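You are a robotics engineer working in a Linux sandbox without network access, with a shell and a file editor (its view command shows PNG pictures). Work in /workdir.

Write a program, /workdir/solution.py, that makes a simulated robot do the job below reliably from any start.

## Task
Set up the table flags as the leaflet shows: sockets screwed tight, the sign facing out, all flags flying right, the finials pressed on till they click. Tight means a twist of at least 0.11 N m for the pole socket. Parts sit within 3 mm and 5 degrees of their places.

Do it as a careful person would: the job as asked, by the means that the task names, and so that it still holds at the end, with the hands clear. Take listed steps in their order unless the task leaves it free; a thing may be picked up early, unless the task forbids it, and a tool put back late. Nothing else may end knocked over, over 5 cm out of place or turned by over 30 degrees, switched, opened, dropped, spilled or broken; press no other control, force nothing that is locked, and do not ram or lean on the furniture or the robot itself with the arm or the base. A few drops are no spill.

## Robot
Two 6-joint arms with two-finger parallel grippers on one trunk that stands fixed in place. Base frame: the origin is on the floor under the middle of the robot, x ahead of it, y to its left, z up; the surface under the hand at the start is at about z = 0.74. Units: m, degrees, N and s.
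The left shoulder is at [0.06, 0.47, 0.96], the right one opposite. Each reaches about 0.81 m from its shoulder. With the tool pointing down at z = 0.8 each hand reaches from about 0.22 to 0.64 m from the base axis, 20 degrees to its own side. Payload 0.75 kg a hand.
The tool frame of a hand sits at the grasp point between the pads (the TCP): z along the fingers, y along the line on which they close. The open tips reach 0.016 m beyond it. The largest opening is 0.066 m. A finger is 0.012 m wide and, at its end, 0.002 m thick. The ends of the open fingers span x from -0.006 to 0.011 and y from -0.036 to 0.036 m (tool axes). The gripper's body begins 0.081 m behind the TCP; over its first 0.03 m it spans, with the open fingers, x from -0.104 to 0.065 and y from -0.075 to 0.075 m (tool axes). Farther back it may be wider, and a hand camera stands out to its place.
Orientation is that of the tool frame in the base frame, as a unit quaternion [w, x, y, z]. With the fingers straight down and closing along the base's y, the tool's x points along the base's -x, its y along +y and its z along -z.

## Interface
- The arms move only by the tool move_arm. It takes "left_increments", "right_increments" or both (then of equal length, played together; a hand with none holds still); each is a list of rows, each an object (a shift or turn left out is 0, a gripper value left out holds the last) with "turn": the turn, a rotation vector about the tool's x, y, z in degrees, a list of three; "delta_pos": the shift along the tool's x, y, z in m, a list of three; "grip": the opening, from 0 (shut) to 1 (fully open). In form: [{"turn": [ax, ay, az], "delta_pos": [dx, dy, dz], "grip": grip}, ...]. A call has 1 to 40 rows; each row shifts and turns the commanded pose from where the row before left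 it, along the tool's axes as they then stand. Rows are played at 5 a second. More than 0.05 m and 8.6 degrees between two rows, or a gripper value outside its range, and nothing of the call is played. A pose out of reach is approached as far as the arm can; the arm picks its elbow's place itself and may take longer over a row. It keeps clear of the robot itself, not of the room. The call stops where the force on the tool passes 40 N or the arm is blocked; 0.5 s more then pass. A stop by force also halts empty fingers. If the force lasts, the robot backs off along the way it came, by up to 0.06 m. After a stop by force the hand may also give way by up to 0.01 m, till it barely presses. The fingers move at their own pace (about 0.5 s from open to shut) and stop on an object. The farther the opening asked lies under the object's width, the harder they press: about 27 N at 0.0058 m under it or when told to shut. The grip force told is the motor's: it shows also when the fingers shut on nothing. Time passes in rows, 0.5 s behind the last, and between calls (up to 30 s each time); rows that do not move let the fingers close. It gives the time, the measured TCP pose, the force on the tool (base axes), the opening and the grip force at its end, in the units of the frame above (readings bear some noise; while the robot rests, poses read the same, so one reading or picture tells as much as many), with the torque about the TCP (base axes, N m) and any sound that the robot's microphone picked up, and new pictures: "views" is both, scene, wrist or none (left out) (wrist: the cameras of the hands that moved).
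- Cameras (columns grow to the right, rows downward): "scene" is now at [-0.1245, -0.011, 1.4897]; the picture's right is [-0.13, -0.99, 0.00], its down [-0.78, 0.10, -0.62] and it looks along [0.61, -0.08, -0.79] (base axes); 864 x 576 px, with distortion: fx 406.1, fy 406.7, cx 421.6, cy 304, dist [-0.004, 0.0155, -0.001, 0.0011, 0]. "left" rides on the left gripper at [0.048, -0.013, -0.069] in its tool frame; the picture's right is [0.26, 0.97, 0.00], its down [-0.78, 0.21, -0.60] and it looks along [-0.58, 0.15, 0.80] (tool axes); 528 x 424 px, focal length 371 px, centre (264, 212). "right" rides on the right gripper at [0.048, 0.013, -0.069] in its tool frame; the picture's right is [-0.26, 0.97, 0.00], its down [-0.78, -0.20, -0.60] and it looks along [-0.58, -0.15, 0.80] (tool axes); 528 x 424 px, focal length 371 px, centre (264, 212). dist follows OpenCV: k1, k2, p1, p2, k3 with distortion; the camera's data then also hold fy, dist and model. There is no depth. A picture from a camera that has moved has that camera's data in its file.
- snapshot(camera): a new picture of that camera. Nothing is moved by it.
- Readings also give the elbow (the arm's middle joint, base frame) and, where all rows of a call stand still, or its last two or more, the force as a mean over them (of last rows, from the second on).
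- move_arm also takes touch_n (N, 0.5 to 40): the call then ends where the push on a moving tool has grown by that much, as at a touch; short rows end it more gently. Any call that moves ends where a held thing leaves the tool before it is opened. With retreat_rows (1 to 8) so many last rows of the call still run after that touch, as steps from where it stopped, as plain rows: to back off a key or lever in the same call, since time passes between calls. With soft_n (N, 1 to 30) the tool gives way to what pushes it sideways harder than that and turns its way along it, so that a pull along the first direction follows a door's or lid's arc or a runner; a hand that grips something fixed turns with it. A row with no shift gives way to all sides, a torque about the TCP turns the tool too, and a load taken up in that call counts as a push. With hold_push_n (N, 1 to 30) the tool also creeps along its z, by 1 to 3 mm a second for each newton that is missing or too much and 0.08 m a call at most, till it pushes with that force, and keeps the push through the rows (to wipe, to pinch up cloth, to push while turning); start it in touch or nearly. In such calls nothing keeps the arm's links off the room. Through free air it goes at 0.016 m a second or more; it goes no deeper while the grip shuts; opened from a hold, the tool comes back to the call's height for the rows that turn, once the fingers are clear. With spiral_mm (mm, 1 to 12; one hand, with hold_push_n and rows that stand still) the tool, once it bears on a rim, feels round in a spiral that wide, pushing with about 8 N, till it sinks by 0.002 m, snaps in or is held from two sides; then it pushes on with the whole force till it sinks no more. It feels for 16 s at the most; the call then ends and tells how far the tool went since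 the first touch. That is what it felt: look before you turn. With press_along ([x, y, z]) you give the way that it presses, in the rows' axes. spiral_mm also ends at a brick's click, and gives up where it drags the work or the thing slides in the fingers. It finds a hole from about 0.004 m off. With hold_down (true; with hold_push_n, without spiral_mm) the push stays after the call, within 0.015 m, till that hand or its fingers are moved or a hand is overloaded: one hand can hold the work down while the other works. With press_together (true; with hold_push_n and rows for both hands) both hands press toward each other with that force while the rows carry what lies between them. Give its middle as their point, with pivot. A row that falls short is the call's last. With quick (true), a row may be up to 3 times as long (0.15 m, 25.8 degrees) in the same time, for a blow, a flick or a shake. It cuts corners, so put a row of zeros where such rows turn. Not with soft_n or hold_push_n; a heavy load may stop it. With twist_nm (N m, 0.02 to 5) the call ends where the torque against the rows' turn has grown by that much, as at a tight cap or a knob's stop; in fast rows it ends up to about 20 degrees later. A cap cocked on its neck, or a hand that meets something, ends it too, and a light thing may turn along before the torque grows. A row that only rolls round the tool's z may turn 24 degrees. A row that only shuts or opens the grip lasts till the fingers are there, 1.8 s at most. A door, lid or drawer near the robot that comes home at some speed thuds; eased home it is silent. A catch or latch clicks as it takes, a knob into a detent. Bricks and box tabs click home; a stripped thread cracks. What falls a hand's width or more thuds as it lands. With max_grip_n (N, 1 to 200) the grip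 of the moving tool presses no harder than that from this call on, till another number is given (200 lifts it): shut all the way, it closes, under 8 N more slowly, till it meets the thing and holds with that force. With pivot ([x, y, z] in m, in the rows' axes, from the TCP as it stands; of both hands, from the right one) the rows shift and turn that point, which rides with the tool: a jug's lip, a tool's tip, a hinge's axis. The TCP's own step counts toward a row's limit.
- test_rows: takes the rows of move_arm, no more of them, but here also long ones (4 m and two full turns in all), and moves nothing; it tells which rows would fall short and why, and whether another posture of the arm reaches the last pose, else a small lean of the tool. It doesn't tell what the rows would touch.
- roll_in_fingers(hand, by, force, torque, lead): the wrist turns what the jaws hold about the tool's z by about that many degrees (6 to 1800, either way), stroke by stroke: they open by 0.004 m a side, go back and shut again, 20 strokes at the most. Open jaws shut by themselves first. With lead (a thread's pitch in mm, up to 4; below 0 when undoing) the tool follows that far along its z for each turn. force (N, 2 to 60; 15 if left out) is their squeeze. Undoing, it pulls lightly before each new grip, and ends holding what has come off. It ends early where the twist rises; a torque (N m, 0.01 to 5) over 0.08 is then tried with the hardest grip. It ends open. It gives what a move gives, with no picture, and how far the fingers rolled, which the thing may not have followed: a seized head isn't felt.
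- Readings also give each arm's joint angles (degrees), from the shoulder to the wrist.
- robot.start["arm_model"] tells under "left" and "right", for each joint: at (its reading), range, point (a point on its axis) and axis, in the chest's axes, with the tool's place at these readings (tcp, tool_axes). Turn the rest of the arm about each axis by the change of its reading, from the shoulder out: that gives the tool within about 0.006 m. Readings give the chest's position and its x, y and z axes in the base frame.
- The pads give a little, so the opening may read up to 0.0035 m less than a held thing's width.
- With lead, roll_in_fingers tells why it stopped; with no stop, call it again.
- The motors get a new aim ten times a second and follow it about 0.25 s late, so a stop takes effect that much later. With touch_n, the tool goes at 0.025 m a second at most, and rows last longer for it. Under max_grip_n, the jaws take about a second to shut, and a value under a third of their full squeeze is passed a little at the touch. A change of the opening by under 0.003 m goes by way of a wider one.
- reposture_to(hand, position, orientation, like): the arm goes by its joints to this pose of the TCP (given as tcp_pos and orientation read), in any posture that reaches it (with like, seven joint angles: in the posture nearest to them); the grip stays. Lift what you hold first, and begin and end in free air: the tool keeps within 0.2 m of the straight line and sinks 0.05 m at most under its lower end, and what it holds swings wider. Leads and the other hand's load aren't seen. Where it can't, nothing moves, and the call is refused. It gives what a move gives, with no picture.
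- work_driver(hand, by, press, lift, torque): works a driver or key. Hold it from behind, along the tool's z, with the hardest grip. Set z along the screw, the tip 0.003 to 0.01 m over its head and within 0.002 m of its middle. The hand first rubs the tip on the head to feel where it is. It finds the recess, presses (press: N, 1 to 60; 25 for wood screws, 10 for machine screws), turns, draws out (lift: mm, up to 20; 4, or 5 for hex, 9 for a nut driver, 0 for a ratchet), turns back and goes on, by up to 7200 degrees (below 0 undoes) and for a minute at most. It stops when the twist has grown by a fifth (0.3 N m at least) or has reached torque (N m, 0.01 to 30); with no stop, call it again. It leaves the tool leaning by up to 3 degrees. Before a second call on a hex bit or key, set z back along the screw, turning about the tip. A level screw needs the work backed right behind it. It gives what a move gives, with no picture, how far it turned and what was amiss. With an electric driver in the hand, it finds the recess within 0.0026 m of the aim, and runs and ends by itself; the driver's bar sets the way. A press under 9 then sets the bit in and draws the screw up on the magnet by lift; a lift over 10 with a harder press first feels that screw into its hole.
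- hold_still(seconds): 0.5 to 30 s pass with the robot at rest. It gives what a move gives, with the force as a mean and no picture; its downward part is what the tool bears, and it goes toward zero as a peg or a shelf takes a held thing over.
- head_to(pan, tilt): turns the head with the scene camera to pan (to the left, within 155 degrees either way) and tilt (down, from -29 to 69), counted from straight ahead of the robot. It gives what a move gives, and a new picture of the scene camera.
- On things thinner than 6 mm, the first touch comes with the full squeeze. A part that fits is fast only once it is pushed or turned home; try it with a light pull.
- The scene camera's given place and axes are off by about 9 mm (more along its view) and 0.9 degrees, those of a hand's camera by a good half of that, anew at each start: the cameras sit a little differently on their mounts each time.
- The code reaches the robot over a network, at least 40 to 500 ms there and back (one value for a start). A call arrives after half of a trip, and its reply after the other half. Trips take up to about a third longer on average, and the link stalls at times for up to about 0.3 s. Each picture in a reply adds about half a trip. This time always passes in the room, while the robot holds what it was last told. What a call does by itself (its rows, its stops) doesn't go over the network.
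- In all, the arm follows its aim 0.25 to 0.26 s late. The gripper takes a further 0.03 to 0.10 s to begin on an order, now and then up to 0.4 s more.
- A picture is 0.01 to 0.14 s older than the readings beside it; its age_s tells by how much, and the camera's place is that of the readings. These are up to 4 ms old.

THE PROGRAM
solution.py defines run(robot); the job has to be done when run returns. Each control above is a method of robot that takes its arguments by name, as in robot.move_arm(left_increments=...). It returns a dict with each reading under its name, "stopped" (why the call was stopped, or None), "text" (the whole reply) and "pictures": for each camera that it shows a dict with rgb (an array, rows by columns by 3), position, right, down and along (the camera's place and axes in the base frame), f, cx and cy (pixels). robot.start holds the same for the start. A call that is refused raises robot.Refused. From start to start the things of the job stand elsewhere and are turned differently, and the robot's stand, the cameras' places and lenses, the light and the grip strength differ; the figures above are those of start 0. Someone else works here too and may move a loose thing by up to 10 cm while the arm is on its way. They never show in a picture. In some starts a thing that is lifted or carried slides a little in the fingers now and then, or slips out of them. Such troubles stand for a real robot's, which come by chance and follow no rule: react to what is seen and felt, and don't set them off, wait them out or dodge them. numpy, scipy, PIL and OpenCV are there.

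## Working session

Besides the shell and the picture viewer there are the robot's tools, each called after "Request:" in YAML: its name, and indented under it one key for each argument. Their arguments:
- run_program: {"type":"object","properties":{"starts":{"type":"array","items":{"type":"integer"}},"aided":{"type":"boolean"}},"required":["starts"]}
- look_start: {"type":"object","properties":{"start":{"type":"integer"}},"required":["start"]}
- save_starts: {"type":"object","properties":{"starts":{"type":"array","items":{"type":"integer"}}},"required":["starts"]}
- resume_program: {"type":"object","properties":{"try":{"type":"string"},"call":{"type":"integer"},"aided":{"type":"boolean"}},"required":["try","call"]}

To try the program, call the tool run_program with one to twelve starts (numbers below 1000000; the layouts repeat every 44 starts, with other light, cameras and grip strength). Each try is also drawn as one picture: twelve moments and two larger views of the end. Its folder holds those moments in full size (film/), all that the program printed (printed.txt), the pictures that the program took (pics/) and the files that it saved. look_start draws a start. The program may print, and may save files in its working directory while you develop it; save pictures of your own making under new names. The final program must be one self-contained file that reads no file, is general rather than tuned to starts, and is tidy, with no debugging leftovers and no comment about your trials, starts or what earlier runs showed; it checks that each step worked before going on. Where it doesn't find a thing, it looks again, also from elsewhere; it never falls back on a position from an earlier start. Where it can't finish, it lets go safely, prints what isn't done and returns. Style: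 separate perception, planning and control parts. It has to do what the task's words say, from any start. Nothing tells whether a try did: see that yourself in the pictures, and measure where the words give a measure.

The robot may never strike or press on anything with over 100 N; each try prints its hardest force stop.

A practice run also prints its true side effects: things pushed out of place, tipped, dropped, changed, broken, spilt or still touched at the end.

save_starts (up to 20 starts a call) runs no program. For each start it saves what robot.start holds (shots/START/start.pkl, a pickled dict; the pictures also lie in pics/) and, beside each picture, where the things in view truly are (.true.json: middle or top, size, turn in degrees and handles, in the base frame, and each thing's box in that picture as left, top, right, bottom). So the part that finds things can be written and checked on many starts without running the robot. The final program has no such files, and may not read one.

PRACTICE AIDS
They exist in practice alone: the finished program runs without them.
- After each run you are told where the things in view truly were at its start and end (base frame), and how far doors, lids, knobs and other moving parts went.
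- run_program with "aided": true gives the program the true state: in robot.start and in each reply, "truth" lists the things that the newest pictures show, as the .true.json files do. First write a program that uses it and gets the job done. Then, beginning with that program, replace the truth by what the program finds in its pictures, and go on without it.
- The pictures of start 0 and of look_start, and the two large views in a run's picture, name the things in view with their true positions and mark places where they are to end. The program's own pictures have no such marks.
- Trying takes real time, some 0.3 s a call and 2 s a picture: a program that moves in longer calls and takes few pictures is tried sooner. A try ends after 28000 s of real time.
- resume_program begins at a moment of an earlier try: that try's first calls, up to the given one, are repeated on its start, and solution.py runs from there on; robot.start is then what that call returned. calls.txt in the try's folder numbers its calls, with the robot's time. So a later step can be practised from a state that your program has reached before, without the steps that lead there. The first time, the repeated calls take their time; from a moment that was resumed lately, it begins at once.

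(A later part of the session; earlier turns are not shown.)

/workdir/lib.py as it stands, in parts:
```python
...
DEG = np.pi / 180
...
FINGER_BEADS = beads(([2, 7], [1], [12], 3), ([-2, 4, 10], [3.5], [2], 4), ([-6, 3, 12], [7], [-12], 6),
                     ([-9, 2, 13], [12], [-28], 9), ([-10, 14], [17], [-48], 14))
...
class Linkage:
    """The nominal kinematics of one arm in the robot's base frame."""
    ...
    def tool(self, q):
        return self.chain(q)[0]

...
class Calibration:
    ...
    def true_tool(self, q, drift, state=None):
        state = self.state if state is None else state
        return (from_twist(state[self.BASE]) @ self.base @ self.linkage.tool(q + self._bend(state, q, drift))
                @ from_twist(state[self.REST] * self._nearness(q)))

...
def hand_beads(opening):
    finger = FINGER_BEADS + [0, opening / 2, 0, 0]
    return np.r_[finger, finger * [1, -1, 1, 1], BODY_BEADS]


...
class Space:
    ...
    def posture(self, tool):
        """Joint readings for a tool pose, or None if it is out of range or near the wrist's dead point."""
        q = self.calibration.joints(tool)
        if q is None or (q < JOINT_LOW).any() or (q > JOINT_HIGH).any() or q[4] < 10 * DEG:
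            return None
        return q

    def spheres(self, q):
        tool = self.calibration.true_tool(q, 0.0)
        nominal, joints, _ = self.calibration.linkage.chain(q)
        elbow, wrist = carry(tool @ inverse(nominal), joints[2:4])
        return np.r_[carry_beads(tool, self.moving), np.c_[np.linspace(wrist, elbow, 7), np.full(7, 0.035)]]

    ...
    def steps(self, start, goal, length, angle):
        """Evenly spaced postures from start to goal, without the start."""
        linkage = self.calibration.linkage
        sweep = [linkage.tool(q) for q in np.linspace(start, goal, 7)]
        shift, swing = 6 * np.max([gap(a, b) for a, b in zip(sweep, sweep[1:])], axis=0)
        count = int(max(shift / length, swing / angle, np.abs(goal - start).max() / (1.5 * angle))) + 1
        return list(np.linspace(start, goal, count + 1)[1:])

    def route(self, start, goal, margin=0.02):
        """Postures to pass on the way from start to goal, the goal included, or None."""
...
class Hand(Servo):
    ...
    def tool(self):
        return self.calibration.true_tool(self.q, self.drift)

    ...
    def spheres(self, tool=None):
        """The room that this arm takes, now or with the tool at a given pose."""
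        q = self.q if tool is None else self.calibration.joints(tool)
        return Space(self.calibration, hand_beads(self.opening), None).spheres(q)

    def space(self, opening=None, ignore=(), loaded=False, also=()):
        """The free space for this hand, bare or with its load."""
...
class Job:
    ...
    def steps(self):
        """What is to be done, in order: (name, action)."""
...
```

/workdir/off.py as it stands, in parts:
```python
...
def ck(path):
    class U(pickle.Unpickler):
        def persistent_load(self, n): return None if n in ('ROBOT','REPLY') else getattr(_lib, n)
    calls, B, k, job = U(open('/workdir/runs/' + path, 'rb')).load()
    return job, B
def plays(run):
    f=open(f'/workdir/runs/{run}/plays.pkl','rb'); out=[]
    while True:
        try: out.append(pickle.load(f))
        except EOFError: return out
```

```bash
cd /workdir; grep settle runs/029_start14/dev.txt | tr -s ' ' | tr '\n' ';'; echo; grep settle runs/029_start6/dev.txt | tr -s ' '| tr '\n' ';'; echo; cat > t.py <<'E'
from off import *
np.set_printoptions(precision=2)
for s,kind in ((14,'sign'),):
  S=[p for p in plays(f'029_start{s}') if p['tag']=='nudge '+kind]; lk=Linkage(S[0]['side'])
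  for p in S:
    w=p['want'][0]; print((w-p['q0'])/DEG,(p['q']-w)/DEG,(lk.tool(p['q'])-lk.tool(w))[:3,3]*1000,p['trim'][:,:3].ravel()/DEG)
E
python3 t.py | tr -s ' '
```

```text
socket settle 4 [-0.3 -0.3 1.1];socket settle 4 [-0.4 -0.2 0.6];socket settle 5 [-0.9 0.2 0.7];socket settle 2 [-0.6 0.1 1.1];socket settle 1 [ 0.6 0. -0.6];socket settle 4 [-0.1 -0.5 -0.4];socket settle 2 [0.2 0.2 0.8];socket settle 3 [ 0. -0.2 0.5];sign settle 3 [0.3 0.1 0.4];sign settle 3 [-0. 0.2 1.2];sign settle 2 [ 0.2 -0. 0.4];sign settle 4 [0.2 0.3 0.8];sign settle 5 [-0.2 -0.6 -1. ];sign settle 0 [-0.1 0.1 1.4];sign settle 5 [-0.8 0.5 1.8];sign settle 2 [-0.2 0.5 0.4];finial settle 2 [-0.1 -0.3 -0.4];finial settle 4 [-0.5 -0.3 -1.6];finial settle 3 [-0. 0.4 0.2];finial settle 2 [ 0.1 -0.4 -0.1];finial settle 3 [-0.3 -0.2 0.4];finial settle 4 [0. 0.2 1.4];finial settle 5 [-0.8 0.3 -0.6];finial settle 4 [0.3 0.5 1. ];
socket settle 5 [1.1 0.4 0.2];socket settle 5 [-0.9 0.2 -1.4];socket settle 2 [ 0.5 -0.3 0.8];socket settle 5 [-0.6 -0.1 -0.2];socket settle 3 [-0.6 -0. 0.9];socket settle 2 [-0.4 0.2 0. ];socket settle 1 [ 0.5 -0.3 0.2];socket settle 2 [-0. 0.2 -0.8];sign settle 3 [ 0.3 -0.4 -1.7];sign settle 5 [0. 0.3 0.6];sign settle 5 [-1.2 0.1 2. ];sign settle 1 [ 0.5 0.2 -1.3];sign settle 3 [ 0.2 -0.2 1.1];sign settle 1 [ 0.5 0.3 -0.8];sign settle 4 [-0.4 -0.1 1.4];sign settle 5 [0.5 0.7 0.5];finial settle 5 [-0.1 0.2 0.2];finial settle 1 [ 0.2 -0.4 -0.3];finial settle 4 [ 0.1 0.2 -1.2];finial settle 4 [ 0.3 -0.2 -0.2];finial settle 3 [0.3 0.2 0.3];finial settle 5 [0.5 0.5 0. ];finial settle 1 [-0.1 0.5 0.7];finial settle 2 [ 0.5 -0.3 0.6];
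[-0.33 0.32 -1.25 -0.55 -0.15 -0.39] [ 0.14 0.44 -0.48 -0.15 -0.2 -0.21] [ 0.5 1.65 -2. ] [-0.02 0.07 -0.17 -0.07 0.12 -0.09]
[-0.19 -0.21 0. 0.11 0.58 0.36] [ 0.18 0.16 -0.31 -0.3 0.13 -0.06] [-0.95 1.32 -0.51] [-0.06 0.02 -0.07 -0.09 0.03 -0.04]
[-0.18 -0.2 0.38 0.31 -0.21 0.1 ] [ 0.01 -0.02 0.07 -0.11 -0.03 0.2 ] [-0.12 -0.27 -0.43] [-0.12 -0.03 -0.07 -0.12 0. -0.04]
[ 0. -1.57 2.42 0.24 -0.56 -0.72] [ 0.01 -0.17 0.59 0.06 -0.32 -0.28] [-0.78 -0.88 -1.55] [-0.12 -0.02 -0.08 -0.12 0. -0.06]
[ 0. 0. 0. 0.29 -0.26 -0.3 ] [-0.01 -0.01 -0.02 -0.29 -0.2 0.2 ] [ 1.03 -0.43 -0.17] [-0.11 0.03 -0.12 -0.11 0.03 -0.15]
[ 0. 0. 0. 0.32 0.24 -0.22] [ 0. 0. 0.02 -0.12 -0.02 0.02] [ 0.03 -0.27 -0.42] [-0.11 0.03 -0.12 -0.11 0.03 -0.14]
[-0.17 0.42 -0.57 0.24 0.31 -0.15] [-0.03 0.06 0.15 0.17 0.29 -0.05] [-1.46 -0.54 -1.47] [-0.11 0.03 -0.12 -0.11 0.03 -0.14]
[ 0. 0. -0.23 -0.24 -0.23 0.13] [ 0.01 0.03 0.01 0.05 0.04 -0.43] [-0.33 0.13 -0.29] [-0.09 0.02 -0.16 -0.1 0.01 -0.16]
[ 0. 0.64 -1.51 0.07 0.62 0.81] [ 0.01 -0.07 0.2 0.03 0.15 -0.41] [-1.12 -0.41 -0.54] [-0.09 0.02 -0.16 -0.1 0.01 -0.15]
[ 0. 0. -0.02 0.07 -0.35 0.35] [-0.03 0.03 -0.14 0.24 0.03 -0.25] [0.41 0.49 0.96] [-0.09 0.03 -0.21 -0.09 0.03 -0.18]
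[ 0. 0. 0. -0.22 0.15 0.28] [ 0.01 -0.06 0.07 -0.4 -0.01 0.22] [ 0.06 -0.78 -0.51] [-0.09 0.02 -0.16 -0.09 0.03 -0.15]
[ 0. 0. 0.13 0.55 -0.22 -0.31] [-0. 0.05 0.08 -0.06 0.01 -0.19] [-0.3 -0.39 -1.19] [-0.08 0.02 -0.16 -0.09 0.03 -0.15]
[ 0.36 -0.6 1.35 -0.29 -0.63 0.1 ] [-0.36 0.26 -0.25 -0.11 0.45 -0.1 ] [ 1.98 -3.03 -1.73] [-0.08 0.02 -0.17 -0.08 0.03 -0.17]
[ 0.37 -0.35 0.4 0.19 -0.55 0.05] [-0.16 -0.12 0.39 -0.08 -0.37 -0.05] [ 1.47 -2.03 -1.12] [-0.03 -0.05 -0.12 0.01 -0.01 -0.09]
[ 0.15 0. 0. 0.54 0.05 -0.46] [-0.16 -0.03 0.01 -0.34 0.27 0.56] [ 0.67 -2.09 -0.53] [-0.01 -0.02 -0.16 0.06 0.01 -0.17]
[ 0.22 0. -0.14 -0.05 -0.19 -0.2 ] [-0.14 -0.01 0.13 -0.15 -0.02 0.2 ] [ 0.86 -1.71 -1.02] [ 0.02 -0.02 -0.16 0.1 0.01 -0.17]
[ 0. 0. 0.06 0.91 0.02 -0.84] [ 0.02 0. -0.06 0.09 -0.02 -0.16] [0.07 0.49 0.54] [ 0.04 -0.02 -0.19 0.14 0.01 -0.18]
[-0.22 0.21 -0.92 -0.98 0.64 0.87] [ 0.22 -0. 0.04 -0.12 -0.02 0.23] [-1.77 1.39 -0.48] [ 0.04 -0.02 -0.18 0.14 0.01 -0.16]
[-0.19 0. -0.12 0.06 0. 0.01] [ 0.05 -0.03 -0.57 0.13 0.32 0.09] [0.39 1.87 4.01] [-0.03 -0.02 -0.19 0.1 0.01 -0.16]
[ 0. 0.09 0.36 -0.53 -0.24 0.27] [-0.02 0.25 0.14 0.12 0.12 0.13] [-1.22 -0.62 -3.53] [-0.04 -0.02 -0.09 0.09 0.01 -0.11]
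[ 0. -0.29 0. -0.01 -0.19 -0.22] [ 0.04 0.19 -0.04 -0.27 0.16 0.02] [-0.82 -0.45 -2.49] [-0.04 -0.05 -0.11 0.09 -0.07 -0.15]
[ 0. 0. 0. 0.22 -0.29 -0.07] [-0.04 -0.04 0.01 -0.13 -0.09 0.07] [ 0.78 -0.52 0.23] [-0.04 -0.11 -0.11 0.08 -0.1 -0.15]
[ 0. 0. 0.01 0.89 0.15 -0.55] [ 0.01 -0.01 0. 0.01 -0.23 -0.15] [0.65 0.28 0.26] [-0.04 -0.11 -0.1 0.08 -0.09 -0.14]
[ 0. 0. 0.05 -0.08 0.18 0.06] [ 0.01 0.05 -0.11 -0.31 0.05 0.44] [ 0.23 -0.3 -0.41] [-0.04 -0.1 -0.1 0.08 -0.09 -0.14]
```

```bash
cd /workdir; cat > t.py <<'E'
from off import *
import glob
def near(a,b):
    d=cdist(a[:,:3],b[:,:3])-a[:,3:]-b[:,3]; i,j=np.unravel_index(d.argmin(),d.shape); return round(d.min()*1000),int(i),int(j)
job,B=ck('028_start5/ck_9_579.pkl'); L,R=job.hands
print(len(FINGER_BEADS)*2,len(hand_beads(.03)),near(L.spheres(),R.spheres()), L.tool[:3,3],L.tool[:3,2],R.tool[:3,3],R.tool[:3,2])
sp=L.space(loaded=True); way=sp.route(L.q,sp.posture(L.home)); print([q/DEG for q in way],L.q/DEG)
for q in sp.steps(L.q,way[0],0.03,7.5*DEG): print(near(sp.spheres(q),R.spheres()),L.calibration.true_tool(q,0)[:3,3])
for f in sorted(glob.glob('runs/028_*/ck_*')):
    job,B=ck(f[5:]); L,R=job.hands; n=near(L.spheres(),R.spheres())
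    if n[0]<45: print(f[9:],n,end='; ')
E
python3 t.py
```

```text
26 42 (17, 38, 44) [-0.104 -0.013  0.836] [ 0.627 -0.529 -0.571] [ 0.056 -0.089  0.871] [ 0.379 -0.681 -0.627]
[array([ 70.78 ,  34.301,  79.75 , -59.644,  26.876,  74.079]), array([ 18.461, -20.043, 106.117,   0.31 ,  92.792,  -0.815])] [ 69.809  57.506  55.823 -57.796  26.51   71.6  ]
(14, 38, 44) [-0.109 -0.004  0.858]
(20, 38, 44) [-0.115  0.007  0.88 ]
(33, 38, 44) [-0.122  0.019  0.9  ]
(51, 38, 44) [-0.129  0.033  0.919]
(69, 5, 43) [-0.136  0.049  0.936]
start11/ck_14_784.pkl (39, 38, 38); start11/ck_2_72.pkl (43, 13, 40); start29/ck_2_101.pkl (44, 21, 32); start29/ck_8_554.pkl (43, 38, 38); start29/ck_9_610.pkl (42, 24, 32); start43/ck_14_960.pkl (44, 18, 0); start43/ck_9_699.pkl (30, 38, 42); start5/ck_10_663.pkl (27, 21, 32); start5/ck_11_702.pkl (43, 26, 11); start5/ck_9_579.pkl (17, 38, 44); start6/ck_11_945.pkl (28, 26, 8); start6/ck_9_838.pkl (40, 13, 40); 
```

```bash
cd /workdir; wc -l dev/*.py; cat build.sh
```

```text
    63 dev/devtools.py
   105 dev/p0_geometry.py
   137 dev/p1_kit.py
   287 dev/p2_perception.py
   136 dev/p2z_survey.py
   239 dev/p3_planning.py
   222 dev/p3z_grasps.py
   279 dev/p4_control.py
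   431 dev/p5_skills.py
   226 dev/p6_job.py
    69 dev/x1.py
    15 dev/x10.py
    15 dev/x11.py
    23 dev/x12.py
    26 dev/x2.py
    17 dev/x3.py
    51 dev/x4.py
    25 dev/x5.py
    16 dev/x6.py
    22 dev/x7.py
    16 dev/x8.py
    29 dev/x9.py
     4 dev/xall.py
    98 dev/xbase.py
  2551 total
#!/bin/bash
# build.sh [devtail...]: joins the parts into solution.py; lines ending in #dev are dropped from the clean build
cd /workdir; cat $(LC_ALL=C ls dev/p[0-8]*.py) > full.py; grep -v '#dev$' full.py > lib.py
if [ -n "$1" ]; then cat full.py dev/devtools.py "$@" > solution.py; else cp lib.py solution.py; fi
python3 -c "import ast;ast.parse(open('solution.py').read());ast.parse(open('lib.py').read())"
```

```bash
cd /workdir; cat dev/p0*.py dev/p1*.py
```

```text
"""Sets up the table flags: sockets, sign, poles, flags and finials, in the leaflet's order.

Parts of the file: geometry, the kit's shapes, perception, planning, control, the job.
Poses are 4 x 4 matrices in the board's frame: its origin is on the floor under the middle
of the board, x runs away from the robot, y to the left and z up. Lengths are in metres.
"""
import re
from contextlib import suppress
from copy import copy
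from dataclasses import dataclass, replace
from functools import cached_property, partial
from itertools import groupby, product, takewhile

import cv2
import numpy as np
from scipy.linalg import block_diag
from scipy.spatial import ConvexHull
from scipy.spatial.distance import cdist
from scipy.spatial.transform import Rotation

# ======================================================================================
# Geometry
# ======================================================================================

MM = 0.001
DEG = np.pi / 180
UP = np.array([0.0, 0.0, 1.0])


def unit(v):
    return np.asarray(v, float) / (np.linalg.norm(v) + 1e-12)


def pose(position=(0, 0, 0), rotation=None):
    result = np.eye(4)
    result[:3, 3] = position
    if rotation is not None:
        result[:3, :3] = rotation
    return result


def turn(vector):
    return cv2.Rodrigues(np.array(vector, float))[0]


def turn_y(angle):
    c, s = np.cos(angle), np.sin(angle)
    return np.array([[c, 0, s], [0, 1, 0], [-s, 0, c]])


def turn_z(angle):
    c, s = np.cos(angle), np.sin(angle)
    return np.array([[c, -s, 0], [s, c, 0], [0, 0, 1]])


def turn_between(a, b):
    """The shortest rotation that takes direction a to direction b."""
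    axis = np.cross(a, b)
    return turn(unit(axis) * np.arctan2(np.linalg.norm(axis), np.dot(a, b)))


def angle_between(a, b):
    return np.arccos(np.clip(unit(a) @ unit(b), -1, 1))


def yaw_of(t):
    return np.arctan2(-t[0, 1], t[1, 1])


def inverse(t):
    return pose(-t[:3, :3].T @ t[:3, 3], t[:3, :3].T)


def carry(t, points):
    return np.asarray(points) @ t[:3, :3].T + t[:3, 3]


def shifted(t, offset):
    return pose(t[:3, 3] + offset, t[:3, :3])


def from_twist(twist):
    return pose(twist[:3], turn(twist[3:]))


def to_twist(t):
    return np.r_[t[:3, 3], Rotation.from_matrix(t[:3, :3]).as_rotvec()]


def adjoint(t):
    """Maps a small twist given in the frame t to the frame that t is given in."""
    result = np.zeros((6, 6))
    result[:3, :3] = result[3:, 3:] = t[:3, :3]
    result[:3, 3:] = np.cross(t[:3, 3], t[:3, :3], axis=0)
    return result


def spread(shift, angle):
    """Covariance of a twist from its standard deviations in mm and degrees."""
    return np.diag(np.r_[np.ones(3) * shift * MM, np.ones(3) * angle * DEG] ** 2)


def seen_from(t, covariance):
    """The covariance of a twist in the frame t, for the frame that t is given in."""
    return adjoint(t) @ covariance @ adjoint(t).T


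# ======================================================================================
# The shapes of the kit and of the hand
# ======================================================================================

class Solid:
    """A convex piece, and how it stands out against what is round it in a picture."""

    def __init__(self, points, tone='any', origin=None):
        self.points, self.tone, self.origin = np.asarray(points, float), tone, origin

    @cached_property
    def planes(self):
        if self.origin:
            return self.origin[0].planes @ inverse(self.origin[1])
        return np.unique(ConvexHull(self.points, qhull_options='QJ').equations.round(4), axis=0)

    def at(self, where):
        return Solid(carry(where, self.points), self.tone, (self, where))


def block(xs, ys, zs, tone='any', bevel=0.0):
    """A box between the given bounds, all in mm."""
    corners = np.array(list(product(xs, ys, zs)), float)
    if bevel:
        inward = np.sign(corners.mean(0) - corners) * bevel
        corners = np.concatenate([corners + inward * (1 - axis) for axis in np.eye(3)])
    return Solid(corners * MM, tone)


def lathe(profile, tone='any', x=0.0, y=0.0):
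    """An upright round piece from its (radius, height) pairs, all in mm."""
    around = np.arange(32) * np.pi / 16
    rings = [np.c_[x + r * np.cos(around), y + r * np.sin(around), np.full(32, z)] for r, z in profile]
    return Solid(np.concatenate(rings) * MM, tone)


TABLE_Z, BOARD_Z, PLINTH_Z = 0.740, 0.749, 0.771
BOARD_HALF = np.array([0.16, 0.41])
STUDS = [np.array([0.074, y, PLINTH_Z]) for y in (-0.125, 0.0, 0.125)]
SLOT = np.array([0.030, 0.0, PLINTH_Z])
CUPS = [np.array([0.100, y, BOARD_Z]) for y in (0.230, 0.292, 0.354)]

BOARD = [block((-160, 160), (-410, 410), (749, 749), 'board')]
PLINTH = [block((17.5, 102.5), (-160, 160), (749, 771), 'dark', bevel=2)]
SLOT_RIM = [block((24.8, 35.2), (-64, 64), (771, 778), 'brass')]
STUD = [lathe([(2.9, 0), (2.9, 9), (1.9, 10)], 'bright')]
WOODWORK = ([lathe([(9.4, 749), (9.4, 779)], 'wood', 100, y) for y in (230, 292, 354)]
            + [lathe([(3.4, 749), (3.4, 753.4)], 'wood', -85.5, y) for y in (230, 292, 354)])

SHAPES = {
    'socket': [lathe([(13.4, 0), (13.9, 0.5), (13.9, 10.1), (11.7, 11.8)], 'brass'),
               lathe([(9.2, 5), (9.2, 41.3), (8.5, 42)], 'brass')],
    'finial': [lathe([(7.1, 0), (7.1, 11.4), (5, 14)], 'brass'),
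               lathe([(8.3 * np.cos(a), 20.4 + 8.3 * np.sin(a)) for a in np.linspace(-1.5, 1.5, 15)], 'brass')],
    'pole': [lathe([(5, 80.5), (6.9, 83.5), (6.9, 97.2)], 'brass'),
             lathe([(3.5, 0), (4, 0.5), (4, 179.5), (3.5, 180)])],
    'flag': [lathe([(7, 0), (7, 70)]), block((-1, 1), (-112, -5), (0, 70))],
    'sign': [block((-2, 2), (-60, 60), (0, 34))],
}
SIGN_FACE = [block((-2, -1.9), (-59.7, 59.7), (0.5, 33.3), 'red')]
ROUND = ('socket', 'finial', 'pole')
SET_DOWN = ('socket', 'finial')
COLLAR = 0.0972
SHAPES['mast'] = SHAPES['flag'] + [solid.at(pose(-COLLAR * UP)) for solid in SHAPES['pole']]
HEIGHT = {'socket': 0.042, 'finial': 0.0287, 'pole': 0.180, 'flag': 0.070, 'sign': 0.034, 'mast': 0.180 - COLLAR,
          'stud': 0.010, 'slot': 0.007}

FULL_OPENING = 0.066
FINGER = np.array([[9.4, 0, 14.9], [-0.6, 0, 14.9], [9.4, 1.77, 14.9], [-0.6, 1.77, 14.9], [22.8, 4.87, -35],
                   [-18.4, 4.87, -35], [19.3, 23.7, -35], [-8, 18, -35]]) * MM
KNUCKLE = block((-24, 28), (5, 30), (-62, -33)).points


def fingers(opening, piece=FINGER):
    """Both fingers in the tool's frame."""
    return [Solid((piece + [0, opening / 2, 0]) * [1, side, 1], 'dark') for side in (1, -1)]


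def beads(*rows):
    """Spheres that stand in for a shape in clearance checks; a row is (xs, ys, zs, radius) in mm."""
    return np.array([[*centre, row[3]] for row in rows for centre in product(*row[:3])], float) * MM


def carry_beads(where, spheres):
    return np.c_[carry(where, spheres[:, :3]), spheres[:, 3]]


BEADS = {
    'socket': beads(([-6, 6], [-6, 6], [6], 6.5), ([0], [0], [14, 21, 28, 34], 10)),
    'finial': beads(([0], [0], [6, 13, 20.4], 8.5)),
    'pole': beads(([0], [0], range(4, 180, 7), 4.5), ([0], [0], [85, 91], 7.5)),
    'flag': beads(([0], [0], range(7, 64, 8), 7.5), ([0], range(-109, -10, 12), range(3, 70, 16), 3)),
    'sign': beads(([0], range(-57, 58, 9), [3, 17, 31], 3)),
}
FINGER_BEADS = beads(([2, 7], [1], [12], 3), ([-2, 4, 10], [3.5], [2], 4), ([-6, 3, 12], [7], [-12], 6),
                     ([-9, 2, 13], [12], [-28], 9), ([-10, 14], [17], [-48], 14))
BODY_BEADS = beads(([0], range(-60, 61, 20), [-78], 21), ([-3], [0], [-110, -140, -170, -200], 32),
                   ([-50], [0], [-120], 20), ([-83], [0], [-118], 29), ([55], [-13, 13], [-77], 14),
                   ([35], [0], [-85], 12))
# Table, board, plinth, slot, sign holder, the leaflet (two steps), the things beside the board, the wall shelf.
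FURNITURE = np.array([[(-200, -1200, 0), (800, 1200, 740)], [(-160, -410, 0), (160, 410, 749)],
                      [(17.5, -160, 0), (102.5, 160, 771)], [(25, -64, 0), (35, 64, 778)],
                      [(-93, -122, 0), (-77, -38, 758)], [(170, -330, 0), (800, 330, 870)],
                      [(200, -330, 0), (800, 330, 1010)], [(150, -1200, 0), (800, -450, 1100)],
                      [(230, -1200, 1250), (800, 1200, 2000)]]) * MM
FIXED_BEADS = beads(([100], [230, 292, 354], [757, 770], 11), ([74], [-125, 0, 125], [777], 4),
                    ([-85.5], [230, 292, 354], [750], 4))


@dataclass(eq=False)
class Part:
    """A part of the kit. Its pose has the origin at its foot and z along its axis."""
    kind: str
    pose: np.ndarray
    colour: str = 'brass'
    fitted: bool = False

    @property
    def foot(self):
        return self.pose[:3, 3]

    @property
    def axis(self):
        return self.pose[:3, 2]

    @property
    def top(self):
        return self.foot + HEIGHT[self.kind] * self.axis

    @property
    def upright(self):
        return self.axis[2] > 0.9

    def solids(self):
        return [solid.at(self.pose) for solid in SHAPES[self.kind]]
```

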